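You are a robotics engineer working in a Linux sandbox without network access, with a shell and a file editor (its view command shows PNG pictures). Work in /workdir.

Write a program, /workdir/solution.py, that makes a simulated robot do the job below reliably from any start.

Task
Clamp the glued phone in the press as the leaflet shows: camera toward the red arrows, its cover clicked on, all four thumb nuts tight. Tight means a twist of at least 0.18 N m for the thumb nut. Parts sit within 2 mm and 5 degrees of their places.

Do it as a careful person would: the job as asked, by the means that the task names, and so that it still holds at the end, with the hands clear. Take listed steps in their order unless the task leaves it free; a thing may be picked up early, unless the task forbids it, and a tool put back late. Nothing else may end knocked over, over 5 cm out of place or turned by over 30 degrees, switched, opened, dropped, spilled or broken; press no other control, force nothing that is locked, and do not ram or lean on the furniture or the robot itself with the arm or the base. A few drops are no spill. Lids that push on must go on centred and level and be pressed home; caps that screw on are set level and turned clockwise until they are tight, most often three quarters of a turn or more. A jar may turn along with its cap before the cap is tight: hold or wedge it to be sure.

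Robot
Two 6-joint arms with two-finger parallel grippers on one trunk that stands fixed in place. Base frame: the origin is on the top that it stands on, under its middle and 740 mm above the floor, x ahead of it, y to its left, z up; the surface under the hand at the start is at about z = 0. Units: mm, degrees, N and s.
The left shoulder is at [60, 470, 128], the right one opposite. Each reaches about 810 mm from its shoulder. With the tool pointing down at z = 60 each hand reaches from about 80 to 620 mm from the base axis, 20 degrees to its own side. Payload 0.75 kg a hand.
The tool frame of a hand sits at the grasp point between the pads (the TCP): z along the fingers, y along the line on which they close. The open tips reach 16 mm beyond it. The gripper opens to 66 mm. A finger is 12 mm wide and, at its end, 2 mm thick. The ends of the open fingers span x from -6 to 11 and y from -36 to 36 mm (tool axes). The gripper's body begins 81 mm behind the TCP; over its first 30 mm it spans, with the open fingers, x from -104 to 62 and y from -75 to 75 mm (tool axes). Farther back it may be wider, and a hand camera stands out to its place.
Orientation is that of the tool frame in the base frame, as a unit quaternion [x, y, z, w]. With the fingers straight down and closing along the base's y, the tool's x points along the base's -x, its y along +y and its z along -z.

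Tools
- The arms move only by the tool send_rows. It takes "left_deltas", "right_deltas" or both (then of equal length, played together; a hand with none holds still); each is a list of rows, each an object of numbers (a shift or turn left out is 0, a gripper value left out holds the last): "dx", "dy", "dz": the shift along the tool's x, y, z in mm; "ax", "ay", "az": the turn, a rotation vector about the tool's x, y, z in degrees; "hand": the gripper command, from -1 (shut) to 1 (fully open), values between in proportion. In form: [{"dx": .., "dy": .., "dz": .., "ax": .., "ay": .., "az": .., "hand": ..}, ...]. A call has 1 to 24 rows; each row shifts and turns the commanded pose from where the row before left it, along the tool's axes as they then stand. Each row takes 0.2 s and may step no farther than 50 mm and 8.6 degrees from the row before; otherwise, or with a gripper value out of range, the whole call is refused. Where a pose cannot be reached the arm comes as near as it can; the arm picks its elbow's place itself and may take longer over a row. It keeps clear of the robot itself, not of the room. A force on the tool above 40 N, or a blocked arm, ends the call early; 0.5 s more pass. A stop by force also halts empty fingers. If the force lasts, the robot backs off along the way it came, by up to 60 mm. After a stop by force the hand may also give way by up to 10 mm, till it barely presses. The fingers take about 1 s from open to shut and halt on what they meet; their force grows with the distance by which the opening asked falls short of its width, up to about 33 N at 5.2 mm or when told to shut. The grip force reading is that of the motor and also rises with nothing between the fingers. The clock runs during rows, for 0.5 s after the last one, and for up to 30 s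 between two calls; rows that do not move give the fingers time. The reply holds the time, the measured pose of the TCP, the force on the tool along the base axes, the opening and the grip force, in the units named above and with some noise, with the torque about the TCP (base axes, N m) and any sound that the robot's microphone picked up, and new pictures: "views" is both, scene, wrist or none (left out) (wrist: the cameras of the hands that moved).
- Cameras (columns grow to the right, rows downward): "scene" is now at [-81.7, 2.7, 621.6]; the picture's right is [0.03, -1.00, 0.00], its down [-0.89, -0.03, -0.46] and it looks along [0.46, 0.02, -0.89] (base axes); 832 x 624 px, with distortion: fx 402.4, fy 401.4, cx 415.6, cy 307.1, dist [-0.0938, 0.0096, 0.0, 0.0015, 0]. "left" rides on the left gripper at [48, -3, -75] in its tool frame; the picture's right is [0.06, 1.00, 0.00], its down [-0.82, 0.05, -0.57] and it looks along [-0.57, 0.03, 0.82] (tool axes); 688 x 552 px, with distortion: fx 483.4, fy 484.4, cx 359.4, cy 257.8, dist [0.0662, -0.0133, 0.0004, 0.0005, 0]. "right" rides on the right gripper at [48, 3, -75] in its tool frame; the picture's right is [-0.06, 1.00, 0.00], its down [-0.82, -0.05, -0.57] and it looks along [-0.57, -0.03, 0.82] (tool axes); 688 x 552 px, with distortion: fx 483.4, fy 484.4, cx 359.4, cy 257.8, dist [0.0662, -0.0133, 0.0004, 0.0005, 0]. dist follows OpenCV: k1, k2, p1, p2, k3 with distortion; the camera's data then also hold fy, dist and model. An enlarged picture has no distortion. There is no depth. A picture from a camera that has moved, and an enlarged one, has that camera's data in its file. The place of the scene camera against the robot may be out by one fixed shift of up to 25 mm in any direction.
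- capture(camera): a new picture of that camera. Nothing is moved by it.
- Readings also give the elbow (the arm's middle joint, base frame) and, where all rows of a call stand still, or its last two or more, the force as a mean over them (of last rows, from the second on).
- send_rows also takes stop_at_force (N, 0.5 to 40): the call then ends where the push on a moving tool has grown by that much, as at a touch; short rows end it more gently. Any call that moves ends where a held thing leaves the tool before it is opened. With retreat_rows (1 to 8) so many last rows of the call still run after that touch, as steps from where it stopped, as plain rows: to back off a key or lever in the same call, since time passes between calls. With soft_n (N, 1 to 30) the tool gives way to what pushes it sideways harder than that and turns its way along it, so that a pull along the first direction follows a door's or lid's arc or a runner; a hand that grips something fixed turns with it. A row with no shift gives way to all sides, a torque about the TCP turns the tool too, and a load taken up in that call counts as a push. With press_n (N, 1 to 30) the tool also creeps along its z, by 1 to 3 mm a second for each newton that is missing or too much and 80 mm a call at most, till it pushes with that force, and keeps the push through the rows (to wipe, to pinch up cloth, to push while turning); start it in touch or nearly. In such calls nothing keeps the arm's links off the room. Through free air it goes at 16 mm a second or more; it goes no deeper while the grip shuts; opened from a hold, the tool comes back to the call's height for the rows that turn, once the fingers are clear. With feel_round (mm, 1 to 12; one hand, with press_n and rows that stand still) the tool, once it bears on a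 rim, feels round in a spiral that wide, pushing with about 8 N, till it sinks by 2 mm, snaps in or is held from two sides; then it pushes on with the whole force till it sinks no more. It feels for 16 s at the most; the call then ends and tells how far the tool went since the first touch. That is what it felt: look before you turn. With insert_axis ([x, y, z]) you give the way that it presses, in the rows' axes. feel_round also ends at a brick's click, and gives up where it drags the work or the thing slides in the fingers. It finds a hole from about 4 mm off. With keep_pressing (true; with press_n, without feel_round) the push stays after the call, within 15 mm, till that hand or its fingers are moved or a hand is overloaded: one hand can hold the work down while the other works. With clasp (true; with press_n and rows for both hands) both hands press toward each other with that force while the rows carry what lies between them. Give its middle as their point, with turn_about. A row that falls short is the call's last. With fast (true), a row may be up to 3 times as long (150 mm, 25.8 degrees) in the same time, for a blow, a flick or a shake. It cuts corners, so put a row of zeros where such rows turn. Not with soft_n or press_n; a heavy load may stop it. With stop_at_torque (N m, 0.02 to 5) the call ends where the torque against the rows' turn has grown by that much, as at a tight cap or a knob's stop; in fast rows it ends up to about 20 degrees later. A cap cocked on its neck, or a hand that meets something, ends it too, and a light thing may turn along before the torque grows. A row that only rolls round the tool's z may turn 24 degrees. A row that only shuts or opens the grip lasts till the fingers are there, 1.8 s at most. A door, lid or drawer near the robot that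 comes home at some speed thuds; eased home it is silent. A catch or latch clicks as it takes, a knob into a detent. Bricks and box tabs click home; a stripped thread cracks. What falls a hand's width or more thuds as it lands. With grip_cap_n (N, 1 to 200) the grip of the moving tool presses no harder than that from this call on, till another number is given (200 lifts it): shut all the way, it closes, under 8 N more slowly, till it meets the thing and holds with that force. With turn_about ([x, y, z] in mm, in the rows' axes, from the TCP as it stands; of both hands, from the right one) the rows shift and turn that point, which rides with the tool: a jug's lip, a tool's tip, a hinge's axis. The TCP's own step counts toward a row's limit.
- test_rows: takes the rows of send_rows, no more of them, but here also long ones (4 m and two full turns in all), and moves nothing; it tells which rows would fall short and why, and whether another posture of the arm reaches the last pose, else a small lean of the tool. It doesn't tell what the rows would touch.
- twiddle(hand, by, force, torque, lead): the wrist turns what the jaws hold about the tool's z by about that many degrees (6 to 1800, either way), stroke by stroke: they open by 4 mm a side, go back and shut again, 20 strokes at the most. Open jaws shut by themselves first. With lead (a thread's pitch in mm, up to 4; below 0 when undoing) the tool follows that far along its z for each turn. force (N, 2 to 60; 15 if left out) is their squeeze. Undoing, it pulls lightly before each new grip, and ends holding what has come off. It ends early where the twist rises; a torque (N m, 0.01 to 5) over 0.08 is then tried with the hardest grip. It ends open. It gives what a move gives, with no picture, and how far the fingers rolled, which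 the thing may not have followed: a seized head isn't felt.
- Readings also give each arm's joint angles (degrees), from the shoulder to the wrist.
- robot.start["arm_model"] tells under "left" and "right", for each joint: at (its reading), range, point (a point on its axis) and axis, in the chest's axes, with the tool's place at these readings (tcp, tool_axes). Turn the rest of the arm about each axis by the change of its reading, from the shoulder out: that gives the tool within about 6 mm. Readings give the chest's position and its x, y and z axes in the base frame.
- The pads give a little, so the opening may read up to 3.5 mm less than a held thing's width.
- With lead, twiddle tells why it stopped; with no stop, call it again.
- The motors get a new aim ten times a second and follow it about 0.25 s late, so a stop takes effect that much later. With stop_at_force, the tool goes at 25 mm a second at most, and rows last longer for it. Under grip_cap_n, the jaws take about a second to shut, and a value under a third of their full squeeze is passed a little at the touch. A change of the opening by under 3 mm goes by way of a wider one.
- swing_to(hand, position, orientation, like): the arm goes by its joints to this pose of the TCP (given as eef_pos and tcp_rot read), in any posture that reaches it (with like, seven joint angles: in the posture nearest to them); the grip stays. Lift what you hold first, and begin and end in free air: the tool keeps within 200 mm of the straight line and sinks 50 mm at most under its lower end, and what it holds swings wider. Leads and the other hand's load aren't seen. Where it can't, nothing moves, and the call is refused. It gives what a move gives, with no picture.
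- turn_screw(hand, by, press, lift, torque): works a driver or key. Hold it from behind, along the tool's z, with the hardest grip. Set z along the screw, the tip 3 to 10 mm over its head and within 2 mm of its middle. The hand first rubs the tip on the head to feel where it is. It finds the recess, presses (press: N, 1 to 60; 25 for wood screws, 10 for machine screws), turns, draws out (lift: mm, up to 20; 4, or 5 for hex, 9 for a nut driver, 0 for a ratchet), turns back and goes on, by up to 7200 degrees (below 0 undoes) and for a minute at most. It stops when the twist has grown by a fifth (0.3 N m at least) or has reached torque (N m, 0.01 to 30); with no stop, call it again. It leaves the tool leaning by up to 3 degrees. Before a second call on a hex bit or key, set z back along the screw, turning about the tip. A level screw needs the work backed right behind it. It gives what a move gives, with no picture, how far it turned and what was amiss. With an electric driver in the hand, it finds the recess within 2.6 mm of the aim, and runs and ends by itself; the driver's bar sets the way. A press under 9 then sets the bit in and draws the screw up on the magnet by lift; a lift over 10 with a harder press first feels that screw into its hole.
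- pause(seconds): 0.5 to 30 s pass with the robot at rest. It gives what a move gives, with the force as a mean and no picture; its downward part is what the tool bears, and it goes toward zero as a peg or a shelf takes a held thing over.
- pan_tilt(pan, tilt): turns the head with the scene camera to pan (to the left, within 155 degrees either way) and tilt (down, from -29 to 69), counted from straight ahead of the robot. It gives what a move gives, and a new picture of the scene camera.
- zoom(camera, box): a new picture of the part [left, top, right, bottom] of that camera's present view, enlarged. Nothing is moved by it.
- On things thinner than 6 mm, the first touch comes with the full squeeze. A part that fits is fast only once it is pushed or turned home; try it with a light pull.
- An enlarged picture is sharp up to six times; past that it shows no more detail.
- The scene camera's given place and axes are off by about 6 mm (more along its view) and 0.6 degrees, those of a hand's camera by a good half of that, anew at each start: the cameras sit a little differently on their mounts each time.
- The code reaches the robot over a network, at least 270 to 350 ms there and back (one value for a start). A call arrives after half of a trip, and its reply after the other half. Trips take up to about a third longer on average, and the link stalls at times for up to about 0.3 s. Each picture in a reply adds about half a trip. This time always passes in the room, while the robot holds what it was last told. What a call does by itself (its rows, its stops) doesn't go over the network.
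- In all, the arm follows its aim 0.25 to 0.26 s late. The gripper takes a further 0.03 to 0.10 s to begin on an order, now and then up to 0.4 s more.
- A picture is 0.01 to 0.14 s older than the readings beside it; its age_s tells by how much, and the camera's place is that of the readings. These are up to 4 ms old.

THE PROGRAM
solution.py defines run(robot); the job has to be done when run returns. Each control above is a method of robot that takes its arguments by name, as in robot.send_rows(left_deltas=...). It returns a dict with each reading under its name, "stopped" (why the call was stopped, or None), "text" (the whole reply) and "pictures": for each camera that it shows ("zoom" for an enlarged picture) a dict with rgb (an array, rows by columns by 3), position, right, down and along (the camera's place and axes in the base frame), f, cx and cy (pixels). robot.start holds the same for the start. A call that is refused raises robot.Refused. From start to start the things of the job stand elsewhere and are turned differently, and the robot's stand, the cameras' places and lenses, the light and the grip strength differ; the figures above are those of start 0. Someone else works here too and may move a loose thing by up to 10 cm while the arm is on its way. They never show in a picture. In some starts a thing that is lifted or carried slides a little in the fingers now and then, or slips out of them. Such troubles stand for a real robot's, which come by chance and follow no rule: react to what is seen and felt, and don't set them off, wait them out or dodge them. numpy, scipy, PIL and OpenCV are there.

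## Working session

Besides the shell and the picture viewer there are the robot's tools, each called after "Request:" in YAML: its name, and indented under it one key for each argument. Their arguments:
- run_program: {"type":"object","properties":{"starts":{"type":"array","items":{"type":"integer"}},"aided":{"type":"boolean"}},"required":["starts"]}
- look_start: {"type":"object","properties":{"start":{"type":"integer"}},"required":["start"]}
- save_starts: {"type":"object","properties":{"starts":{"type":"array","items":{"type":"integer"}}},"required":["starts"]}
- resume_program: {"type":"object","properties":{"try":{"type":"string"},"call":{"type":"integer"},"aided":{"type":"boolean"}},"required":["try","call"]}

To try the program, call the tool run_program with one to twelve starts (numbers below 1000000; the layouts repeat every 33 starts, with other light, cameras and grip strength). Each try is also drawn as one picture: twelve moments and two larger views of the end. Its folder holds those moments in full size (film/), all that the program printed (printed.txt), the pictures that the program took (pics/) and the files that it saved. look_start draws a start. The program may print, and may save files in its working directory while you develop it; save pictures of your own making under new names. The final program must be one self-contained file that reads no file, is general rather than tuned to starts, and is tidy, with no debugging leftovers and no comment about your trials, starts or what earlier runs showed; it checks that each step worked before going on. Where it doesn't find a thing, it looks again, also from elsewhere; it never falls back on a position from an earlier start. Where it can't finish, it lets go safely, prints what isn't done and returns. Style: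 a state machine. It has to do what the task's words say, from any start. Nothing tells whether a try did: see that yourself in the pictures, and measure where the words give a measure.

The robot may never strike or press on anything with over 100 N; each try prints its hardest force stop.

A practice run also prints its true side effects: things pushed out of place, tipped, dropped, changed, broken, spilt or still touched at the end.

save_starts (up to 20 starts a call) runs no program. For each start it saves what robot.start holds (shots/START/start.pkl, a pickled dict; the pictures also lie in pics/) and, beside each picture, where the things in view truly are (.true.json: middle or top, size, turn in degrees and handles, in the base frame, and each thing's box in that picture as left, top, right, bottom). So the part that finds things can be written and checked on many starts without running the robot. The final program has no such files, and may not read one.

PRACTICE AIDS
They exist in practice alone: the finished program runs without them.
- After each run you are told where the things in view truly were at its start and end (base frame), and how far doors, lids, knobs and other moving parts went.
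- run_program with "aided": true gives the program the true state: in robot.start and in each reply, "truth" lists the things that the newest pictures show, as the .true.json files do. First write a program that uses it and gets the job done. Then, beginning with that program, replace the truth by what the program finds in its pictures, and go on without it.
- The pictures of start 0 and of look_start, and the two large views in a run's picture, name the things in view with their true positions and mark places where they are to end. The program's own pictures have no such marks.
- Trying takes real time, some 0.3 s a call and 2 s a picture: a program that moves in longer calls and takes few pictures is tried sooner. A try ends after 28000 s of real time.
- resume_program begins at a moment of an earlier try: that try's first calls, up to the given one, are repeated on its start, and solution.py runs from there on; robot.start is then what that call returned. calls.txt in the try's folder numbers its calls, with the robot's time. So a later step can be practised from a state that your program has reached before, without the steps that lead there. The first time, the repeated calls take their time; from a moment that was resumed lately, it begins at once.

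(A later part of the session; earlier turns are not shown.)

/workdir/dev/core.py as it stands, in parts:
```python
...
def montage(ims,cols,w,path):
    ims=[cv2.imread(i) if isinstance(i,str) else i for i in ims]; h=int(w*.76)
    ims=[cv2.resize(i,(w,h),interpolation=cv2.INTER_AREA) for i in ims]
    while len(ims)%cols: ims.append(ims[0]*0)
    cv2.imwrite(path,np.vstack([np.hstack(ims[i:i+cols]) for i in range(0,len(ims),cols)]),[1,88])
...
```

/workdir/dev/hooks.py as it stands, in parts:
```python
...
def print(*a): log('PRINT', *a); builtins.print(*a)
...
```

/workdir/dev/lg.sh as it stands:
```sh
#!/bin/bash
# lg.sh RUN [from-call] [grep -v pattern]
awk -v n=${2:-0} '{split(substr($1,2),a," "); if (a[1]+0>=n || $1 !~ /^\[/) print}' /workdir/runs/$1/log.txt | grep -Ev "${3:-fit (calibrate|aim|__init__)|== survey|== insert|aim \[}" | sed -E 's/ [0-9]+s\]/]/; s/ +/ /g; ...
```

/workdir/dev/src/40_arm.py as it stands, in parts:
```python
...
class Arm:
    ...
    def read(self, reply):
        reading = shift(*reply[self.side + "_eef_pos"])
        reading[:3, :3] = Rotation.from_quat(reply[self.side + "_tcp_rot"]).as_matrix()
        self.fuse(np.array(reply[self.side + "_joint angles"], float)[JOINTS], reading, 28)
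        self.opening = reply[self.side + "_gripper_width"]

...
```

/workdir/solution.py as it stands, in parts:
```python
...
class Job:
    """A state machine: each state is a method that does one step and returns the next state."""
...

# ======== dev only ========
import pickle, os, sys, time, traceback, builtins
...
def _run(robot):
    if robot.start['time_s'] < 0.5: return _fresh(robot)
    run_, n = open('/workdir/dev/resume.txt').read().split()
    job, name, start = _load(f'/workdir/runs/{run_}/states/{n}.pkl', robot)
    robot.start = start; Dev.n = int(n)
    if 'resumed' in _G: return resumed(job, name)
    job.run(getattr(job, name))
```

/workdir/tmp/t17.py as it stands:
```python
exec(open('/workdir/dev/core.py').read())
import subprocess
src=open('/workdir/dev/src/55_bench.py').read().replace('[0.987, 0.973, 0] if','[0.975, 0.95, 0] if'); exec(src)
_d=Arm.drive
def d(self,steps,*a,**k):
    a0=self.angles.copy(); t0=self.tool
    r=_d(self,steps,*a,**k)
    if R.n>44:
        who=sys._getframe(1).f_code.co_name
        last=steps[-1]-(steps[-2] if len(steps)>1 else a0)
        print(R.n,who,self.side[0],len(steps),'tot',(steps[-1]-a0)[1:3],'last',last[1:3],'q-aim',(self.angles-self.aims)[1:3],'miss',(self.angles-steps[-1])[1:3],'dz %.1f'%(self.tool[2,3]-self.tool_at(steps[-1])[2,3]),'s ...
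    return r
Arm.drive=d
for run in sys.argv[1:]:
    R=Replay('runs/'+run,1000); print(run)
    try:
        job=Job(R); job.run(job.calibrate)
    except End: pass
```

```bash
cd /workdir; dev/lg.sh 017_start2 66 'fit (calibrate|aim|__init__|sight_seat|look_in)|== survey|== insert|aim \[|edge' | head -150
```

```text
[66] fit inspect 0.95 [-0.83 0.21 -0.00 0.00 0.00 -0.05]
[66] inspect green pad [-0.83 0.21 -0.00 0.00 0.00 -0.05] TRUE [309.0, 25.0, 19.0] yaw -90.0 tilt 0
[68] == fetch phone left from [408.74 167.49 17.42] t0 to [311.73 25.54 26.00] lean 0 cost 1.2 seat
[70] fit fetch 1.00 [-1.09 0.56 -0.25 0.10 0.03 -0.04]
[71] settle True [-0.67 0.15 -0.02 0.14]
[73] set_opening 0 -> 58.2
[76] look_in_hand [0.43 0.40 -0.47 -0.13 -0.07 -0.17] w 58.2 est [311.12 26.03 43.59] TRUE [310.0, 26.0, 44.0] yaw -90.0 tilt 0
[76] sight_seat off [-0.55 -0.07 0.23 -0.06 0.10 -0.06] part in seat [-0.06 0.56 17.36 0.11 0.11 -0.04]
[84] settle False [1.24 -1.51 2.57 0.10]
[85] lower True at [-0.61 -0.40 9.87]
[86] look_in_hand [0.41 0.40 -0.48 -0.16 -0.14 -0.16] w 58.2 est [311.11 25.17 25.93] TRUE [310.0, 25.0, 26.0] yaw -90.0 tilt 0
[86] sight_seat off [-0.37 -0.24 0.02 -0.04 0.09 -0.04] part in seat [-0.26 -0.12 -0.08 -0.32 -0.01 0.01]
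[87] set_opening 66.0 -> 66.2
[90] fit inspect 0.99 [-0.41 -0.25 -0.00 0.00 0.00 -0.05]
[90] inspect phone [-0.41 -0.25 -0.00 0.00 0.00 -0.05] TRUE [310.0, 25.0, 26.0] yaw -90.0 tilt 0
[92] == fetch cover left from [264.10 269.88 15.02] t0 to [311.73 25.54 29.50] lean 0 cost 1.1 seat
[94] fit fetch 1.00 [-1.27 0.49 -0.30 0.07 0.03 -0.07]
[95] settle True [-0.16 -0.66 -0.98 0.11]
[97] set_opening 0 -> 54.1
[100] look_in_hand [-0.45 0.40 -0.50 -0.90 0.07 0.18] w 54.1 est [310.97 27.46 40.15] TRUE [310.0, 27.0, 40.0] yaw -90.0 tilt 0
[100] sight_seat off [-0.40 0.18 0.07 -0.06 0.04 -0.18] part in seat [-0.36 1.74 10.58 0.40 0.12 -0.25]
[103] settle True [-0.00 -0.26 2.34 -0.03]
[103] == lay_cover cover left from [264.10 269.88 15.02] t0 to [311.73 25.54 29.50] lean 0 cost 1.1 seat
[104] look_in_hand [-0.53 0.40 -0.49 -0.89 0.11 0.17] w 54.2 est [311.00 26.03 32.24] TRUE [310.0, 26.0, 32.0] yaw -90.0 tilt 0
[104] sight_seat off [-0.46 -0.12 0.28 0.02 0.24 -0.05] part in seat [-0.28 0.61 2.46 0.08 -0.04 -0.03]
[118] settle False [-0.21 -0.74 -1.94 0.08]
[119] look_in_hand [-0.41 0.40 -0.51 -0.90 0.05 0.17] w 54.1 est [310.94 26.28 35.73] TRUE [310.0, 26.0, 35.0] yaw -90.0 tilt 0
[119] sight_seat off [-0.25 0.32 0.08 -0.06 -0.02 -0.21] part in seat [-0.55 0.42 6.15 0.21 0.18 0.08]
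[123] settle True [0.08 -0.18 1.23 0.00]
[124] look_in_hand [-0.57 0.42 -0.44 -0.88 0.10 0.17] w 54.2 est [311.30 26.01 32.18] TRUE [310.0, 26.0, 32.0] yaw -90.0 tilt 0
[124] sight_seat off [-0.42 -0.15 0.38 0.02 0.23 -0.05] part in seat [-0.01 0.62 2.31 0.10 -0.14 -0.12]
[138] settle False [0.21 0.24 1.48 0.09]
[139] set_opening 66 -> 66.2
[142] fit inspect 0.91 [0.62 0.51 0.00 0.00 -0.00 -0.00]
[142] inspect cover [0.62 0.51 0.00 0.00 -0.00 -0.00] TRUE [310.0, 26.0, 31.0] yaw -90.0 tilt 0
[142] == click 
[144] SOUND heard: snap
[152] == fetch orange pad left from [423.87 264.42 10.14] t0 to [311.73 25.54 35.00] lean 0 cost 1.2 seat
[154] fit fetch 0.61 [-3.09 -1.81 2.90 0.24 -0.01 -0.05]
[154] fit fetch 1.00 [-1.45 0.51 -0.65 0.06 0.10 0.01]
[155] settle True [-0.65 0.56 -0.94 0.02]
[159] set_opening 0 -> 52.9
[162] look_in_hand [-0.08 0.42 -1.38 0.46 -0.39 -0.08] w 52.9 est [309.93 26.46 49.34] TRUE [308.0, 26.0, 50.0] yaw -90.0 tilt 0
[162] sight_seat off [-0.27 -0.61 0.34 -0.05 0.15 -0.04] part in seat [-1.54 1.53 14.00 -0.05 -0.30 -0.09]
[170] settle False [-0.47 0.91 0.76 0.01]
[171] lower True at [-0.81 -0.25 19.10]
[172] look_in_hand [0.36 0.36 -1.52 0.49 -0.63 0.03] w 52.9 est [310.14 25.36 35.17] TRUE [309.0, 25.0, 35.0] yaw -90.0 tilt 0
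[172] sight_seat off [-0.06 -0.73 0.21 0.09 0.29 0.00] part in seat [-1.53 0.55 -0.04 0.18 -0.50 -0.15]
[173] set_opening 65 -> 64.8
[176] fit inspect 1.00 [-0.80 -0.10 -0.00 0.00 0.00 -0.00]
[176] inspect orange pad [-0.80 -0.10 -0.00 0.00 0.00 -0.00] TRUE [309.0, 25.0, 35.0] yaw -90.0 tilt 0
[178] == fetch sleeve left from [413.81 -15.59 18.09] t0 to [276.69 73.51 28.40] lean 12 cost 3.9 seat
[180] fit fetch 0.96 [0.36 -0.09 -0.77 -0.12 -0.09 0.35]
[183] settle True [0.75 -0.51 0.38 -0.02]
[185] set_opening 0 -> 12.9
[188] look_in_hand [-1.00 0.48 -1.34 0.08 1.10 -0.17] w 12.9 est [275.95 73.43 95.45] TRUE [275.0, 73.0, 96.0] yaw -107.0 tilt 0
[188] sight_seat off [-0.11 -0.92 -0.03 0.00 0.00 0.02] part in seat [-0.64 0.85 67.08 0.19 0.42 -0.00]
[189] settle True [-0.02 0.21 -2.37 -0.00]
[190] lower True at [-34.69 46.84 56.91]
[191] lower True at [-34.50 46.89 11.99]
[192] look_in_hand [-1.02 0.47 -1.37 -0.32 2.16 -0.14] w 12.8 est [276.49 72.11 28.08] TRUE [275.0, 72.0, 28.0] yaw -108.0 tilt 1
[192] sight_seat off [-0.17 -1.11 -0.19 0.00 0.00 -0.16] part in seat [-0.03 -0.29 -0.13 1.04 0.63 -0.01]
[193] set_opening 25 -> 24.9
[196] fit inspect 0.93 [-0.14 -0.80 -0.00 0.00 -0.00 0.14]
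[196] inspect sleeve [-0.14 -0.80 -0.00 0.00 -0.00 0.14] TRUE [275.0, 72.0, 28.0] yaw -108.0 tilt 0
[198] == fetch sleeve left from [195.93 -20.77 18.13] t0 to [346.69 73.57 28.40] lean 0 cost 1.8 seat
[200] fit fetch 0.99 [0.18 -0.98 0.04 -0.10 0.10 0.53]
[201] settle True [-0.48 0.18 1.07 0.49]
[203] set_opening 0 -> 12.8
[206] look_in_hand [-0.82 0.46 -1.90 -0.07 -0.47 0.12] w 12.8 est [347.35 73.72 92.39] TRUE [345.0, 73.0, 93.0] yaw -127.0 tilt 0
[206] sight_seat off [0.36 -0.37 -0.17 0.00 0.00 -0.37] part in seat [0.29 0.53 64.16 0.02 -0.07 0.00]
[209] settle True [0.14 0.22 2.45 -0.09]
[210] lower True at [35.48 47.39 55.79]
[211] lower True at [35.18 47.43 11.70]
[212] look_in_hand [-0.87 0.44 -1.79 0.09 -0.44 0.18] w 12.6 est [346.09 73.03 27.28] TRUE [345.0, 73.0, 28.0] yaw -127.0 tilt 0
[212] sight_seat off [-0.08 -0.53 -0.42 0.00 0.00 -0.37] part in seat [-0.52 -0.00 -0.69 0.03 0.44 -0.00]
[213] set_opening 25 -> 24.8
[216] fit inspect 0.92 [-0.43 -0.33 -0.00 0.00 -0.00 0.25]
[216] inspect sleeve [-0.43 -0.33 -0.00 0.00 -0.00 0.25] TRUE [345.0, 73.0, 28.0] yaw -127.0 tilt 0
[218] == fetch sleeve right from [421.00 -44.59 18.04] t0 to [346.77 -22.43 28.40] lean 12 cost 3.1 seat
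[220] fit fetch 1.00 [0.01 -0.26 -0.62 0.17 -0.16 -0.28]
[222] settle True [-0.72 -0.81 3.44 0.00]
[224] set_opening 0 -> 12.7
[227] look_in_hand [-1.11 0.53 -1.24 0.35 1.04 -0.30] w 12.7 est [345.19 -20.41 92.83] TRUE [343.0, -21.0, 94.0] yaw 30.0 tilt 0
[227] sight_seat off [0.20 -0.78 -0.26 0.00 0.00 0.53] part in seat [-1.79 2.81 64.69 -0.32 -0.17 0.00]
[229] look_in_hand [-1.13 0.54 -1.21 0.26 1.02 -0.28] w 12.7 est [345.83 -22.16 91.77] TRUE [344.0, -23.0, 93.0] yaw 30.0 tilt 0
[229] sight_seat off [0.21 -0.89 -0.20 0.00 0.00 0.61] part in seat [-1.16 1.16 63.57 -0.11 -0.10 -0.00]
[230] settle True [0.05 0.35 -1.28 0.05]
[231] lower True at [35.09 -49.47 55.88]
[232] lower True at [35.20 -49.71 11.69]
[233] look_in_hand [-0.96 0.53 -1.65 0.43 0.66 -0.08] w 12.7 est [346.58 -23.39 28.38] TRUE [345.0, -24.0, 29.0] yaw 30.0 tilt 1
[233] sight_seat off [0.24 -0.72 -0.33 0.00 0.00 0.49] part in seat [-0.43 -0.23 0.31 0.11 -0.82 -0.00]
[234] set_opening 25 -> 24.9
[237] fit inspect 0.91 [-0.30 -0.94 -0.00 0.00 -0.00 1.35]
[237] inspect sleeve [-0.30 -0.94 -0.00 0.00 -0.00 1.35] TRUE [345.0, -24.0, 28.0] yaw 30.0 tilt 0
[239] == fetch sleeve right from [269.27 -173.60 18.11] t0 to [276.77 -22.49 28.40] lean 0 cost 1.6 seat
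[241] fit fetch 1.00 [-0.40 -0.05 -0.47 0.28 -0.01 0.48]
[242] settle True [-0.08 0.95 -0.53 0.01]
[244] set_opening 0 -> 12.1
[247] look_in_hand [1.15 0.58 0.25 0.04 0.59 -0.30] w 12.1 est [277.06 -22.73 89.80] TRUE [275.0, -23.0, 91.0] yaw -140.0 tilt 0
[247] sight_seat off [0.06 -1.06 0.99 0.00 0.00 0.68] part in seat [0.23 0.82 60.41 -0.50 0.19 0.00]
[248] settle True [-0.16 -0.12 1.23 0.04]
[249] lower True at [-34.63 -48.77 57.44]
[250] lower True at [-34.11 -49.24 11.91]
[251] look_in_hand [1.11 0.61 0.18 -0.15 0.12 -0.82] w 12.1 est [277.34 -22.57 27.92] TRUE [275.0, -23.0, 29.0] yaw -140.0 tilt 1
[251] sight_seat off [-0.18 -1.03 0.16 0.00 0.00 1.18] part in seat [0.76 0.94 -0.64 -0.10 0.15 0.00]
[252] set_opening 25 -> 25.1
[255] fit inspect 0.89 [0.01 -0.62 -0.00 0.00 -0.00 0.93]
[255] fit inspect 0.89 [0.01 -0.62 -0.00 0.00 -0.00 0.96]
[255] fit inspect 0.89 [0.01 -0.62 -0.00 0.00 -0.00 0.92]
[255] fit inspect 0.89 [0.01 -0.62 -0.00 0.00 -0.00 0.92]
[255] inspect sleeve [0.01 -0.62 -0.00 0.00 -0.00 0.93] TRUE [275.0, -24.0, 28.0] yaw -140.0 tilt 0
[257] == fetch bar right from [447.44 -160.54 10.32] t0 to [346.73 25.57 45.90] lean 12 cost 2.8 seat
[259] fit fetch 1.00 [-0.94 0.20 -0.34 0.19 0.05 -0.02]
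[260] settle True [0.70 -0.36 1.05 -0.07]
[262] set_opening 0 -> 21.1
[265] look_in_hand [2.00 0.60 -0.24 -0.38 0.19 0.69] w 21.1 est [346.17 22.32 84.34] TRUE [344.0, 22.0, 85.0] yaw -91.0 tilt 1
[265] sight_seat off [-0.48 -1.89 1.51 0.02 -0.85 -0.36] part in seat [-0.08 -1.36 36.94 -0.03 1.35 -0.21]
[273] settle False [1.11 0.94 0.97 0.08]
[274] lower True at [35.22 -2.15 51.28]
[275] lower True at [35.25 -2.41 29.55]
[276] look_in_hand [1.28 0.50 -0.71 -0.47 1.13 0.54] w 21.1 est [346.31 25.21 46.50] TRUE [345.0, 25.0, 47.0] yaw -90.0 tilt 2
[276] sight_seat off [-0.15 -0.35 -0.19 -0.34 -0.46 -0.45] part in seat [-0.28 0.00 0.79 -0.31 -0.87 0.58]
[277] set_opening 33 -> 32.5
[280] fit inspect 0.85 [-0.80 -0.60 0.00 0.00 0.00 0.01]
[280] fit inspect 0.82 [-0.81 -0.63 0.00 0.00 0.00 0.01]
[280] fit inspect 0.83 [-0.81 -0.63 0.00 0.00 0.00 0.01]
[280] fit inspect 0.83 [-0.81 -0.63 0.00 0.00 0.00 0.01]
[280] inspect bar [-0.80 -0.60 0.00 0.00 0.00 0.01] TRUE [345.0, 24.0, 46.0] yaw -90.0 tilt 0
[282] == fetch bar right from [391.47 -160.63 10.10] t0 to [276.73 25.51 45.90] lean 0 cost 1.5 seat
[284] fit fetch 1.00 [-0.91 0.49 -0.94 0.81 0.06 0.02]
[286] settle True [0.01 -0.21 -0.38 0.07]
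[288] set_opening 0 -> 21.0
[291] look_in_hand [2.93 0.60 -0.24 -0.16 0.88 0.39] w 20.9 est [275.49 24.60 84.54] TRUE [274.0, 24.0, 85.0] yaw -90.0 tilt 1
[291] sight_seat off [0.31 -0.92 0.37 0.55 0.38 0.04] part in seat [-1.56 0.00 38.27 -0.75 -0.33 -0.00]
[292] settle True [-0.21 -0.09 0.63 0.02]
[296] lower False at [-34.75 0.06 54.55]
[298] look_in_hand [2.96 0.60 -0.48 -0.10 0.87 0.47] w 20.9 est [276.13 26.67 87.09] TRUE [275.0, 27.0, 88.0] yaw -90.0 tilt 0
[298] sight_seat off [0.55 -1.10 0.48 0.59 0.45 0.03] part in seat [-1.15 2.25 40.71 0.22 -0.29 -0.15]
[300] look_in_hand [2.97 0.60 -0.47 -0.13 0.87 0.47] w 20.9 est [276.47 26.03 87.01] TRUE [275.0, 26.0, 88.0] yaw -90.0 tilt 0
[300] sight_seat off [0.75 -1.01 0.47 0.61 0.39 0.08] part in seat [-1.01 1.53 40.64 0.14 -0.13 -0.17]
[302] settle True [0.45 -0.12 0.57 0.07]
[306] lower False at [-33.88 0.50 54.55]
[308] look_in_hand [2.83 0.61 -0.68 -0.05 1.78 0.65] w 20.9 est [276.08 25.14 81.04] TRUE [274.0, 25.0, 82.0] yaw -90.0 tilt 1
[308] sight_seat off [0.74 -1.07 0.24 0.63 0.44 0.10] part in seat [-1.39 0.70 34.90 -1.25 0.15 -0.15]
[312] settle True [0.39 0.05 1.43 -0.08]
[313] lower True at [-34.39 -1.32 49.12]
[317] lower True at [-34.41 -1.60 28.86]
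[318] look_in_hand [2.45 0.61 -0.81 0.40 4.10 0.66] w 20.9 est [276.55 25.89 45.24] TRUE [275.0, 25.0, 46.0] yaw -90.0 tilt 0
[318] sight_seat off [0.75 0.28 -0.21 -0.33 0.60 0.49] part in seat [-0.93 0.10 -0.45 0.19 -1.03 -0.45]
```

```bash
cd /workdir; grep -h SOUND runs/017_*/log.txt; grep -h -A8 '== click' runs/017_*/log.txt | cut -c1-150
```

```text
[146 265s] SOUND heard: snap
[112 215s] SOUND heard: snap
[144 264s] SOUND heard: snap
[144 259s] == click 
[146 265s] SOUND heard: snap
[146 265s]    edge [-0.06 -0.82 -1.77 -0.24] tilt [0.25 0.17] {'learn': False}
[151 274s] == survey 
[154 278s] == fetch orange pad left from [495.34 247.27   9.07] t4 to [310.90 -29.59  35.00] lean 0 cost 2.0 seat
[156 284s]      fit fetch 1.00 [-0.36  0.33  0.08  0.52  1.45  0.82]
[157 286s]    settle True [ 0.06  0.10 -0.00  0.17]
[158 288s]    edge [-0.11 -0.48  0.91  0.14] tilt [ 0.07 -0.49] {}
[159 290s]    set_opening 0 -> 52.7
--
[110 209s] == click 
[112 215s] SOUND heard: snap
[112 215s]    edge [ 0.39  0.02 -2.05  0.00] tilt [-0.38 -0.44] {'learn': False}
[117 224s] == survey 
[120 228s] == fetch orange pad left from [429.48 377.74   9.95] t9 to [313.66  75.36  35.00] lean 0 cost 0.9 seat
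[122 234s]      fit fetch 0.85 [-2.02  1.24  0.12 -7.39  2.12 -0.45]
[122 234s]      fit fetch 1.00 [-1.27  0.73 -1.63 -0.20 -0.02 -0.16]
[123 236s]    settle True [-0.66 -0.98 -0.92  0.02]
[124 239s]    edge [-0.67  0.42 -0.45  0.18] tilt [ 0.87 -0.33] {}
--
[142 258s] == click 
[144 264s] SOUND heard: snap
[144 264s]    edge [ 0.19  1.17 -1.71  0.09] tilt [0.20 0.13] {'learn': False}
[149 274s] == survey 
[152 277s] == fetch orange pad left from [423.87 264.42  10.14] t0 to [311.73  25.54  35.00] lean 0 cost 1.2 seat
[154 283s]      fit fetch 0.61 [-3.09 -1.81  2.90  0.24 -0.01 -0.05]
[154 283s]      fit fetch 1.00 [-1.45  0.51 -0.65  0.06  0.10  0.01]
[155 285s]    settle True [-0.65  0.56 -0.94  0.02]
[156 287s]    edge [-1.16  0.53 -0.31 -0.03] tilt [-0.11 -0.29] {}
```

```bash
cd /workdir; dev/lg.sh 017_start2 319 'fit (calibrate|aim|__init__)|== survey|== insert|aim \[|edge' | cut -c1-150; ls runs/017_start2/dbg | tail -22
```

```text
[319] set_opening 33 -> 32.9
[322] fit inspect 0.95 [-0.49 0.14 0.00 0.00 0.00 -0.09]
[322] inspect bar [-0.49 0.14 0.00 0.00 0.00 -0.09] TRUE [275.0, 25.0, 46.0] yaw -90.0 tilt 0
[324] == fetch ring left from [111.43 -110.29 3.65] t0 to [276.69 73.51 54.95] lean 12 cost 1.9 seat
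[327] fit fetch 0.94 [-0.05 -1.49 1.28 0.06 0.07 0.38]
[331] settle True [-0.05 0.92 1.57 -0.18]
[333] set_opening 0 -> 16.9
[336] fit look_in_hand 0.86 [0.29 0.45 -0.93 -0.27 -0.12 0.40]
[336] fit look_in_hand 0.86 [0.29 0.45 -0.93 -0.27 -0.12 0.39]
[336] fit look_in_hand 0.86 [0.29 0.45 -0.93 -0.27 -0.12 0.40]
[336] fit look_in_hand 0.86 [0.28 0.45 -0.93 -0.27 -0.12 0.40]
[336] look_in_hand [-0.67 0.45 -1.56 -0.52 0.12 0.17] w 16.9 est [276.09 72.40 85.41] TRUE [275.0, 72.0, 86.0] yaw 140.0 tilt 1
[336] fit sight_seat 0.94 [0.27 -0.27 0.04 -0.02 0.10 -0.05]
[336] sight_seat off [0.39 -0.22 0.08 0.00 0.00 -0.62] part in seat [-0.99 -0.89 30.38 -0.05 -0.42 -0.00]
[339] settle True [-0.29 0.09 1.40 0.23]
[340] lower True at [-34.09 47.24 48.25]
[341] lower True at [-33.98 47.05 38.75]
[342] fit look_in_hand 0.71 [-0.15 -0.02 0.24 0.36 -0.24 0.07]
[342] fit look_in_hand 0.71 [-0.15 -0.02 0.24 0.36 -0.24 0.07]
[342] fit look_in_hand 0.71 [-0.15 -0.02 0.25 0.34 -0.25 0.04]
[342] fit look_in_hand 0.71 [-0.15 -0.02 0.25 0.34 -0.25 0.04]
[342] look_in_hand [-0.81 0.43 -1.32 -0.16 -0.11 0.24] w 16.9 est [276.94 72.22 54.52] TRUE [276.0, 72.0, 55.0] yaw 140.0 tilt 0
[342] fit sight_seat 0.85 [0.08 -0.28 0.03 -0.08 0.08 -0.02]
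[342] sight_seat off [0.15 -0.21 0.01 0.00 0.00 -0.96] part in seat [0.10 -1.08 -0.43 -0.33 -0.04 0.00]
[343] set_opening 29.9 -> 29.5
[346] fit inspect 0.94 [0.12 -0.29 -0.00 0.00 -0.00 0.62]
[346] inspect ring [0.12 -0.29 -0.00 0.00 -0.00 0.62] TRUE [276.0, 73.0, 55.0] yaw 140.0 tilt 0
[348] == fetch ring right from [139.17 -206.49 3.59] t0 to [160.00 0.00 3.95] lean 0 cost 0.0 relay
[350] fit fetch 0.96 [-0.52 -0.02 0.14 0.14 -0.16 -0.07]
[352] settle True [0.32 0.20 -1.71 0.18]
[355] set_opening 0 -> 16.9
[356] == set_down ring right from [139.17 -206.49 3.59] t0 to [160.00 0.00 3.95] lean 0 cost 0.0 relay
[359] fit look_in_hand 0.90 [0.34 0.55 0.25 0.12 0.34 0.30]
[359] look_in_hand [0.88 0.55 0.13 0.21 0.23 0.39] w 16.9 est [158.73 1.66 24.20] TRUE [157.0, 1.0, 25.0] yaw -77.0 tilt 1
[362] set_opening 29.9 -> 29.5
[366] == fetch ring left from [159.57 1.58 3.64] t0 to [346.69 73.57 54.95] lean 0 cost 0.1 seat
[368] fit fetch 0.96 [-0.38 -1.05 0.24 0.01 0.32 -1.07]
[370] settle True [0.73 -0.36 1.33 0.12]
[372] set_opening 0 -> 18.1
[375] fit look_in_hand 0.90 [-0.01 0.44 -1.32 -0.49 -0.30 0.07]
[375] fit look_in_hand 0.90 [-0.01 0.44 -1.32 -0.48 -0.30 0.09]
[375] fit look_in_hand 0.90 [-0.01 0.44 -1.32 -0.49 -0.30 0.07]
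[375] fit look_in_hand 0.90 [-0.01 0.44 -1.32 -0.49 -0.30 0.07]
[375] look_in_hand [-0.60 0.44 -2.16 -0.50 -0.23 -0.12] w 18.0 est [346.18 72.52 85.67] TRUE [344.0, 72.0, 86.0] yaw -73.0 tilt 0
[375] fit sight_seat 0.98 [0.42 0.20 -0.31 0.05 -0.20 -0.08]
[375] sight_seat off [0.35 0.12 -0.14 0.00 0.00 -0.39] part in seat [-0.86 -1.16 30.86 -0.07 -0.54 -0.00]
[378] settle True [0.13 -0.26 -0.56 0.38]
[379] lower True at [35.45 47.89 48.57]
[380] lower True at [36.00 47.24 38.75]
[381] fit look_in_hand 0.79 [-0.14 -0.00 0.23 -0.04 -0.30 0.28]
[381] fit look_in_hand 0.79 [-0.14 -0.00 0.23 -0.04 -0.30 0.28]
[381] fit look_in_hand 0.79 [-0.14 -0.00 0.23 -0.05 -0.30 0.28]
[381] fit look_in_hand 0.79 [-0.14 -0.00 0.23 -0.05 -0.30 0.28]
[381] look_in_hand [-0.74 0.43 -1.93 -0.54 -0.53 0.16] w 18.0 est [347.07 72.61 54.24] TRUE [345.0, 72.0, 55.0] yaw -73.0 tilt 0
[381] fit sight_seat 0.97 [0.36 -0.03 -0.33 -0.19 -0.10 -0.11]
[381] sight_seat off [0.39 0.03 -0.43 0.00 0.00 -0.73] part in seat [-0.01 -0.99 -0.29 0.03 -0.72 0.00]
[382] set_opening 29.9 -> 29.9
[385] fit inspect 0.98 [0.39 -0.83 -0.00 0.00 -0.00 0.12]
[385] inspect ring [0.39 -0.83 -0.00 0.00 -0.00 0.12] TRUE [346.0, 72.0, 55.0] yaw -72.0 tilt 0
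[387] == fetch ring right from [129.44 -257.61 3.61] t0 to [346.77 -22.43 54.95] lean 12 cost 1.7 seat
[389] fit fetch 1.00 [-0.60 -0.09 0.13 0.53 -0.31 -0.38]
[392] settle True [0.21 0.26 1.53 -0.20]
[395] set_opening 0 -> 17.6
[399] fit look_in_hand 0.91 [-0.29 0.54 1.82 -0.47 -8.88 0.69]
[399] look_in_hand [-0.30 0.54 1.39 -0.47 -9.43 0.81] w 17.6 est [341.92 -21.64 80.06] TRUE [341.0, -22.0, 83.0] yaw -175.0 tilt 1
[399] fit sight_seat 0.97 [0.33 -0.10 -0.58 0.07 -0.02 -0.07]
[399] sight_seat off [0.26 -0.19 -0.63 0.00 0.00 -0.81] part in seat [-5.11 0.98 25.74 -0.37 9.03 0.14]
[401] fit look_in_hand 0.85 [0.18 0.00 -0.32 -0.17 -0.25 0.70]
[401] fit look_in_hand 0.85 [0.18 0.00 -0.32 -0.17 -0.25 0.70]
[401] fit look_in_hand 0.64 [2.74 0.10 -4.01 1.15 2.35 -0.43]
[401] fit look_in_hand 0.64 [2.74 0.10 -4.01 1.15 2.35 -0.43]
[401] look_in_hand [-0.11 0.55 1.07 -0.59 -9.68 1.51] w 17.6 est [341.15 -19.85 85.28] TRUE [340.0, -20.0, 88.0] yaw -175.0 tilt 10
[401] fit sight_seat 0.78 [0.39 -0.22 -0.19 -0.10 -0.06 -0.10]
[401] sight_seat off [0.27 -0.21 -0.07 0.00 0.00 -1.52] part in seat [-5.89 2.80 30.40 0.30 0.29 0.00]
[403] fit look_in_hand 0.85 [0.06 -0.01 -0.05 0.12 0.31 0.80]
[403] fit look_in_hand 0.85 [0.06 -0.01 -0.05 0.12 0.31 0.80]
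[403] fit look_in_hand 0.65 [2.58 0.10 -3.73 1.10 2.48 -0.40]
[403] fit look_in_hand 0.65 [2.58 0.10 -3.73 1.10 2.48 -0.40]
[403] look_in_hand [-0.06 0.54 1.01 -0.40 -9.38 2.30] w 17.6 est [344.75 -19.70 82.75] TRUE [344.0, -20.0, 85.0] yaw -174.0 tilt 10
[403] fit sight_seat 0.80 [0.59 -0.15 -0.27 -0.06 -0.08 -0.11]
[403] sight_seat off [0.44 -0.17 -0.17 0.00 0.00 -2.11] part in seat [-2.46 2.91 27.97 0.43 -0.58 -0.00]
[405] fit look_in_hand 0.90 [1.37 0.04 -1.64 -0.02 9.00 0.52]
[405] look_in_hand [1.31 0.59 -0.63 -0.20 -0.38 2.85] w 17.6 est [344.90 -21.29 86.89] TRUE [343.0, -21.0, 87.0] yaw -174.0 tilt 10
[405] fit sight_seat 0.80 [0.52 -0.27 -0.33 0.03 -0.00 -0.14]
[405] sight_seat off [0.41 -0.38 -0.35 0.00 0.00 -2.71] part in seat [-2.28 1.52 32.30 0.40 -9.30 0.13]
[406] PRINT Setback in insert: the ring does not come to rest over its place.
[406] == recover ring right from [129.44 -257.61 3.61] t0 to [346.77 -22.43 54.95] lean 12 cost 1.7 seat
[406] cpu 58
0375_132_sight_seat.jpg
0381_133_look_in_hand.jpg
0381_134_look_in_hand.jpg
0381_135_look_in_hand.jpg
0381_136_look_in_hand.jpg
0381_137_sight_seat.jpg
0385_138_inspect.jpg
0389_139_fetch.jpg
0399_140_look_in_hand.jpg
0399_141_sight_seat.jpg
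0401_142_look_in_hand.jpg
0401_143_look_in_hand.jpg
0401_144_look_in_hand.jpg
0401_145_look_in_hand.jpg
0401_146_sight_seat.jpg
0403_147_look_in_hand.jpg
0403_148_look_in_hand.jpg
0403_149_look_in_hand.jpg
0403_150_look_in_hand.jpg
0403_151_sight_seat.jpg
0405_152_look_in_hand.jpg
0405_153_sight_seat.jpg
```

```bash
cd /workdir; python3 - <<'E'
exec(open('/workdir/dev/core.py').read())
d='runs/017_start2/dbg/'
f=['0389_139_fetch.jpg','0399_140_look_in_hand.jpg','0405_152_look_in_hand.jpg','0399_141_sight_seat.jpg']+[os.path.basename(glob.glob(d+x)[0]) for x in ('0291_*look*','0291_*sight*')]
montage([d+x for x in f],3,640,'tmp/a.jpg')
E
```

```text
(no output)
```

View /workdir/tmp/a.jpg

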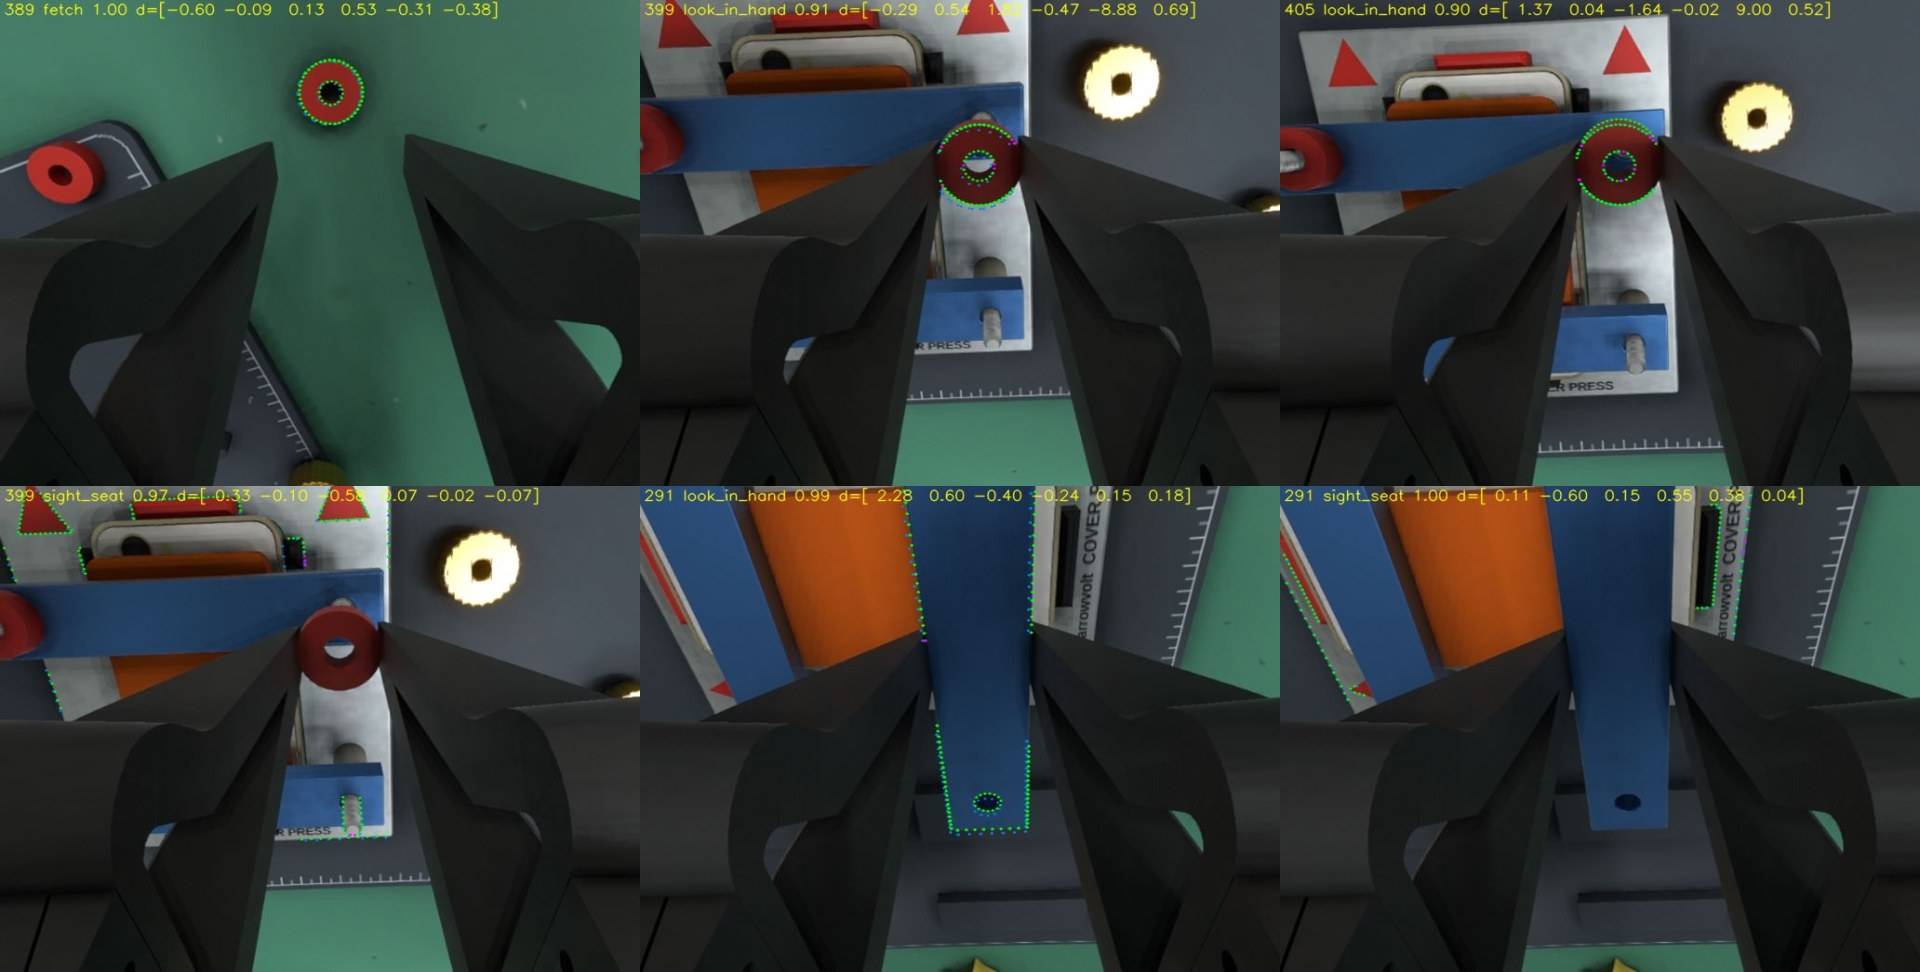

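```bash
cd /workdir; dev/lg.sh 017_start2 76 'fit |== survey|== insert|aim \[|look_in|sight' | awk '{n=substr($1,2)+0} n<86 || (n>103 && n<139) || (n>162&&n<171) || (n>265 && n<274)' | cut -c1-150; sed -i 's/for run in sys.argv\[1:\]:/for run in sys.argv[1:2]:/; s/^src=.*//; s/if R.n>44:/if int(sys.argv[2])<=R.n<=int(sys.argv[3]):/; s/,1000); print/,int(sys.argv[3])); print/' tmp/t17.py; python3 - <<'E'
s=open('/workdir/tmp/t17.py').read()
a=s.index("        print(R.n,who"); b=s.index("    return r")
s=s[:a]+"        print(R.n,who,'want',(steps[-1]-a0),'got',self.angles-a0,'q-aim',(self.angles-self.aims))\n"+s[b:]
open('/workdir/tmp/t17.py','w').write(s)
E
python3 tmp/t17.py 017_start2 104 138 | sed -E 's/ +/ /g; s/\[ /[/g'
```

```text
[77] edge [0.05 -0.92 0.58 0.06] tilt [-0.11 -0.11] {'down': np.True_}
[78] edge [1.14 0.08 1.40 -0.22] tilt [0.17 -0.35] {'down': np.False_}
[79] edge [0.96 -0.44 3.26 0.07] tilt [-0.02 -0.37] {'down': np.False_}
[80] edge [-0.03 0.09 4.19 0.07] tilt [0.13 -0.03] {'down': np.False_}
[82] edge [-1.35 1.73 -2.21 -0.34] tilt [0.71 0.31] {'down': np.False_}
[83] edge [0.39 0.38 1.10 0.07] tilt [0.27 -0.18] {'down': np.True_}
[84] edge [1.24 -1.51 3.82 0.10] tilt [-0.09 -0.29] {'down': np.False_}
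[84] settle False [1.24 -1.51 2.57 0.10]
[85] edge [0.06 0.36 -0.64 -0.05] tilt [0.31 -0.06] w0
[85] lower True at [-0.61 -0.40 9.87]
[105] edge [-0.32 -0.09 2.50 0.09] tilt [0.05 0.14] {'down': np.False_}
[107] edge [0.31 -0.05 1.94 0.00] tilt [0.25 0.05] {'down': np.True_}
[108] edge [0.06 0.40 2.10 -0.01] tilt [0.16 -0.04] {'down': np.False_}
[109] edge [-0.19 0.48 2.46 -0.01] tilt [0.17 0.01] {'down': np.False_}
[111] edge [-0.50 1.60 -3.03 0.24] tilt [0.49 0.07] {'down': np.False_}
[112] edge [0.24 0.64 -1.03 -0.03] tilt [0.21 -0.10] {'down': np.True_}
[113] edge [-0.39 -0.36 1.56 -0.03] tilt [-0.20 0.00] {'down': np.True_}
[114] edge [0.12 -0.51 2.20 0.27] tilt [-0.34 -0.10] {'down': np.False_}
[115] edge [-0.08 -0.12 2.50 -0.01] tilt [-0.23 -0.04] {'down': np.False_}
[117] edge [0.04 -1.21 -0.74 0.07] tilt [-0.27 -0.05] {'down': np.False_}
[118] edge [-0.21 -0.74 -1.19 0.08] tilt [-0.14 0.04] {'down': np.False_}
[118] settle False [-0.21 -0.74 -1.94 0.08]
[120] edge [-0.25 0.45 -0.66 -0.03] tilt [-0.03 0.00] {'down': np.True_}
[121] edge [0.24 -0.50 0.80 -0.01] tilt [-0.35 -0.13] {'down': np.False_}
[122] edge [0.24 -0.59 1.07 -0.01] tilt [-0.38 -0.14] {'down': np.False_}
[123] edge [0.08 -0.18 1.98 0.00] tilt [-0.23 -0.04] {'down': np.False_}
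[123] settle True [0.08 -0.18 1.23 0.00]
[125] edge [-0.51 -0.47 2.34 -0.16] tilt [-0.06 0.20] {'down': np.False_}
[127] edge [-0.15 0.54 -0.00 0.07] tilt [0.31 0.16] {'down': np.True_}
[128] edge [-0.07 0.37 0.36 0.07] tilt [0.26 0.14] {'down': np.False_}
[129] edge [-0.20 0.46 1.02 0.07] tilt [0.30 0.16] {'down': np.False_}
[130] edge [-0.12 0.40 1.54 0.07] tilt [0.25 0.13] {'down': np.False_}
[131] edge [-0.13 0.32 1.54 0.07] tilt [0.24 0.13] {'down': np.False_}
[132] edge [0.37 0.04 2.18 -0.13] tilt [0.08 0.02] {'down': np.False_}
[133] edge [-0.50 -0.26 2.24 0.08] tilt [-0.12 0.37] {'down': np.False_}
[134] edge [-0.65 0.10 2.31 -0.12] tilt [-0.03 0.43] {'down': np.False_}
[136] edge [-1.05 1.09 -1.02 0.06] tilt [0.49 0.33] {'down': np.False_}
[137] edge [0.13 0.41 1.87 0.09] tilt [0.14 0.07] {'down': np.True_}
[138] edge [0.21 0.24 2.23 0.09] tilt [0.10 0.05] {'down': np.False_}
[138] settle False [0.21 0.24 1.48 0.09]
[163] edge [0.76 -0.77 2.55 0.11] tilt [0.22 0.46] {'down': np.True_}
[164] edge [0.73 -0.72 2.76 0.11] tilt [0.24 0.47] {'down': np.False_}
[165] edge [-0.43 -0.01 4.23 0.20] tilt [0.31 0.75] {'down': np.False_}
[167] edge [-1.48 1.93 1.75 -0.29] tilt [0.49 0.69] {'down': np.False_}
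[168] edge [-0.81 1.49 1.77 -0.09] tilt [0.24 0.47] {'down': np.False_}
[169] edge [-0.66 1.33 1.84 0.01] tilt [0.19 0.41] {'down': np.False_}
[170] edge [-0.47 0.91 2.01 0.01] tilt [0.07 0.36] {'down': np.False_}
[170] settle False [-0.47 0.91 0.76 0.01]
[266] edge [-0.98 1.87 2.73 0.20] tilt [0.13 -1.59] {'down': np.True_}
[267] edge [-0.64 1.91 4.17 0.26] tilt [0.19 -1.68] {'down': np.False_}
[270] edge [-0.73 -0.18 -0.53 0.13] tilt [-0.07 0.25] {'down': np.False_}
[271] edge [-0.82 -0.30 -1.05 0.13] tilt [-0.12 0.31] {'down': np.False_}
[272] edge [-1.01 -0.21 -1.32 0.14] tilt [-0.14 0.32] {'down': np.False_}
[273] edge [1.11 0.94 2.22 0.08] tilt [0.12 -0.16] {'down': np.True_}
[273] settle False [1.11 0.94 0.97 0.08]
017_start2
105 edge want [0.00 0.00 0.00 0.02 -0.18 0.03] got [-0.02 0.05 -0.01 -0.02 -0.20 -0.07] q-aim [-0.05 0.44 0.35 -0.04 -0.02 -0.40]
106 go want [-0.00 -0.09 -0.34 0.10 0.55 0.06] got [-0.04 -0.20 -0.31 0.31 0.59 0.00] q-aim [-0.06 2.61 0.74 0.04 -0.27 -0.38]
107 edge want [0.00 0.06 0.08 -0.13 -0.17 0.00] got [0.02 0.02 0.53 -0.12 -0.75 0.01] q-aim [-0.00 0.18 0.69 0.01 -0.58 -0.07]
108 edge want [0.00 0.00 0.00 -0.07 -0.05 0.02] got [-0.01 0.21 -0.33 0.03 0.25 -0.00] q-aim [-0.04 0.38 0.36 0.23 0.22 -0.36]
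109 edge want [0.00 0.00 0.00 -0.07 0.08 0.01] got [-0.01 0.04 0.01 -0.03 -0.08 0.00] q-aim [-0.03 0.42 0.36 0.18 -0.47 -0.08]
110 go want [0.03 -0.15 -0.23 -0.09 0.53 0.05] got [-0.02 -0.27 -0.04 -0.01 0.56 -0.00] q-aim [-0.23 2.55 0.91 0.23 -0.31 -0.38]
111 edge want [0.00 0.00 0.00 0.05 -0.24 -0.04] got [0.01 -0.07 -0.44 0.12 -0.03 -0.28] q-aim [-0.02 2.48 0.48 -0.07 0.17 -0.07]
112 edge want [0.00 0.19 0.26 -0.11 -0.02 0.27] got [0.01 0.12 0.18 0.01 0.02 0.28] q-aim [-0.02 0.13 0.22 0.13 0.03 -0.10]
113 edge want [0.00 0.07 0.09 -0.15 -0.04 0.02] got [0.01 0.29 0.00 -0.31 0.02 0.10] q-aim [-0.03 0.39 0.20 -0.15 0.06 -0.00]
114 edge want [0.00 0.00 0.00 0.15 -0.03 -0.07] got [0.03 0.09 -0.03 0.02 0.11 -0.27] q-aim [-0.00 0.48 0.17 -0.26 0.15 -0.06]
115 edge want [0.00 0.00 0.00 0.04 -0.13 0.26] got [-0.00 0.01 0.03 0.01 -0.17 0.27] q-aim [-0.04 0.50 0.21 -0.18 -0.01 -0.32]
116 go want [-0.02 -0.32 0.06 0.08 0.03 -0.05] got [-0.03 -0.35 0.06 0.17 0.07 -0.13] q-aim [-0.06 2.59 0.28 -0.06 -0.30 0.03]
117 edge want [0.00 0.00 0.00 -0.07 -0.02 0.06] got [-0.02 -0.04 -0.02 -0.19 0.32 0.02] q-aim [-0.05 2.55 0.26 0.04 0.16 -0.39]
118 edge want [0.00 0.00 0.00 0.16 -0.29 0.02] got [0.01 -0.03 -0.03 -0.01 -0.08 0.00] q-aim [-0.03 2.52 0.22 -0.31 0.23 -0.12]
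120 edge want [0.00 0.10 0.14 -0.07 -0.41 -0.06] got [0.00 0.11 -0.01 -0.08 -0.35 -0.03] q-aim [-0.03 0.27 0.13 -0.01 0.12 -0.10]
121 edge want [0.00 0.00 0.00 -0.00 0.14 -0.02] got [0.02 0.14 0.04 -0.05 0.16 0.01] q-aim [-0.02 0.40 0.18 -0.06 -0.30 0.13]
122 edge want [0.00 0.00 0.00 0.01 -0.15 -0.01] got [-0.00 0.02 0.01 -0.00 -0.01 -0.00] q-aim [-0.04 0.43 0.19 -0.01 0.20 -0.13]
123 edge want [0.00 0.00 0.00 0.03 -0.17 -0.02] got [0.01 0.01 0.16 -0.01 -0.35 0.00] q-aim [-0.03 0.44 0.35 -0.20 -0.10 -0.12]
125 edge want [0.00 0.00 0.00 0.08 -0.14 0.10] got [-0.03 0.03 -0.04 -0.03 -0.06 0.26] q-aim [-0.07 0.43 0.37 -0.29 0.14 -0.18]
126 go want [-0.01 -0.08 -0.33 0.21 0.46 -0.23] got [-0.00 -0.19 -0.53 0.31 0.59 -0.30] q-aim [-0.04 2.50 0.55 -0.09 -0.19 0.02]
127 edge want [0.00 0.13 0.18 -0.11 -0.11 0.08] got [0.00 -0.04 0.47 -0.08 -0.60 0.00] q-aim [-0.03 0.09 0.55 0.02 -0.42 -0.20]
128 edge want [0.00 0.00 0.00 -0.04 0.15 0.08] got [-0.00 0.02 0.03 -0.00 -0.00 -0.00] q-aim [-0.04 0.12 0.58 0.18 -0.45 -0.40]
129 edge want [0.00 0.00 0.00 -0.04 0.10 0.08] got [-0.01 0.04 0.06 -0.00 -0.14 -0.00] q-aim [-0.04 0.16 0.64 0.18 -0.56 -0.42]
130 edge want [0.00 0.00 0.00 -0.02 0.13 0.07] got [0.00 0.06 -0.00 0.00 -0.00 0.00] q-aim [-0.03 0.22 0.64 -0.01 -0.49 -0.42]
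131 edge want [0.00 0.00 0.00 -0.03 0.11 0.08] got [-0.00 -0.00 0.01 -0.00 0.01 -0.00] q-aim [-0.04 0.21 0.65 0.18 -0.48 -0.44]
132 edge want [0.00 0.00 0.00 -0.01 0.09 0.07] got [0.03 0.08 -0.01 0.01 0.12 0.22] q-aim [-0.01 0.29 0.63 0.00 -0.37 -0.22]
133 edge want [0.00 0.00 0.00 -0.10 -0.04 -0.10] got [0.07 0.04 -0.06 -0.42 0.02 -0.01] q-aim [0.03 0.33 0.57 -0.17 0.06 0.17]
134 edge want [0.00 0.00 0.00 0.16 0.01 0.03] got [0.01 0.00 0.01 -0.01 -0.11 0.21] q-aim [-0.03 0.34 0.58 -0.34 -0.31 -0.17]
135 go want [-0.10 -0.09 -0.30 0.41 0.58 -0.34] got [-0.09 0.01 -0.10 0.32 0.62 -0.19] q-aim [0.15 2.66 0.92 -0.29 -0.35 0.25]
136 edge want [0.00 0.00 0.00 0.04 -0.37 -0.12] got [-0.04 -0.31 -0.01 0.05 -0.60 -0.23] q-aim [-0.08 2.35 0.90 -0.20 -0.23 0.02]
137 edge want [0.00 0.07 0.09 0.10 0.24 0.03] got [0.06 0.28 0.08 0.05 0.07 0.01] q-aim [0.02 0.41 0.29 -0.10 -0.19 -0.13]
138 edge want [0.00 0.00 0.00 -0.09 0.08 0.12] got [-0.00 0.02 0.03 -0.00 -0.00 -0.00] q-aim [-0.03 0.43 0.32 0.20 -0.47 -0.44]
```

```bash
cd /workdir; ls runs/017_start2 | head -20
cat > dev/cases.py <<'E'
# cases.py RUN... : replay a run with its own program and keep the inputs of its wrist/scene fits
import sys,pickle,os
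core=open('/workdir/dev/core.py').read()
for run in sys.argv[1:]:
    G={}; exec(core,G)
    src=open(f'/workdir/runs/{run}/solution.py' if os.path.exists(f'/workdir/runs/{run}/solution.py') else f'/workdir/dev/sol/{run[:3]}.py').read()
    exec(src[:src.index('# ======== dev only')],G)
    out=[]; R=G['Replay']('/workdir/runs/'+run); Job=G['Job']; np=G['np']
    name=lambda k: next(n for n,v in G.items() if v is k)
    def keep(what,job,view,**more):
        e=R.C[R.i-1][3]; p=list(e['pictures'].values())[0]
        arm=job.move.arm; b=job.bench
        out.append(dict(what=what,run=run,n=R.n,pic=p,pose=view.pose.copy(),kind=name(job.move.kind),side=arm.side,mount=arm.mount,tool=arm.tool,opening=arm.opening,held=job.held,grasp=job.move.grasp,target=job.move.target,source=job.move.source,press=b.press,seated=[(name(s.kind),p) for s,p in b.seated.items()],truth=e.get('truth'),**more))
    f=Job.look_in_hand
    def g(s,view): keep('hand',s,view); return f(s,view)
    Job.look_in_hand=g
    try:
        job=Job(R); job.run(job.calibrate)
    except G['End']: pass
    os.makedirs('/workdir/cases',exist_ok=True); pickle.dump(out,open(f'/workdir/cases/{run}.pkl','wb')); print(run,len(out))
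E
mkdir -p dev/sol; cp solution.py dev/sol/017.py; time python3 dev/cases.py 017_start2 017_start0 017_start12
```

```text
calls.pkl
calls.txt
dbg
film
film.png
log.txt
pics
printed.txt
solution.py
states
Setback in insert: the ring does not come to rest over its place.
017_start2 35
Setback in fetch: the bar is no longer where it was seen.
017_start0 20
Setback in fetch: the sleeve is no longer where it was seen.
017_start12 8
real	1m11.873s
user	1m11.167s
sys	0m0.815s
```

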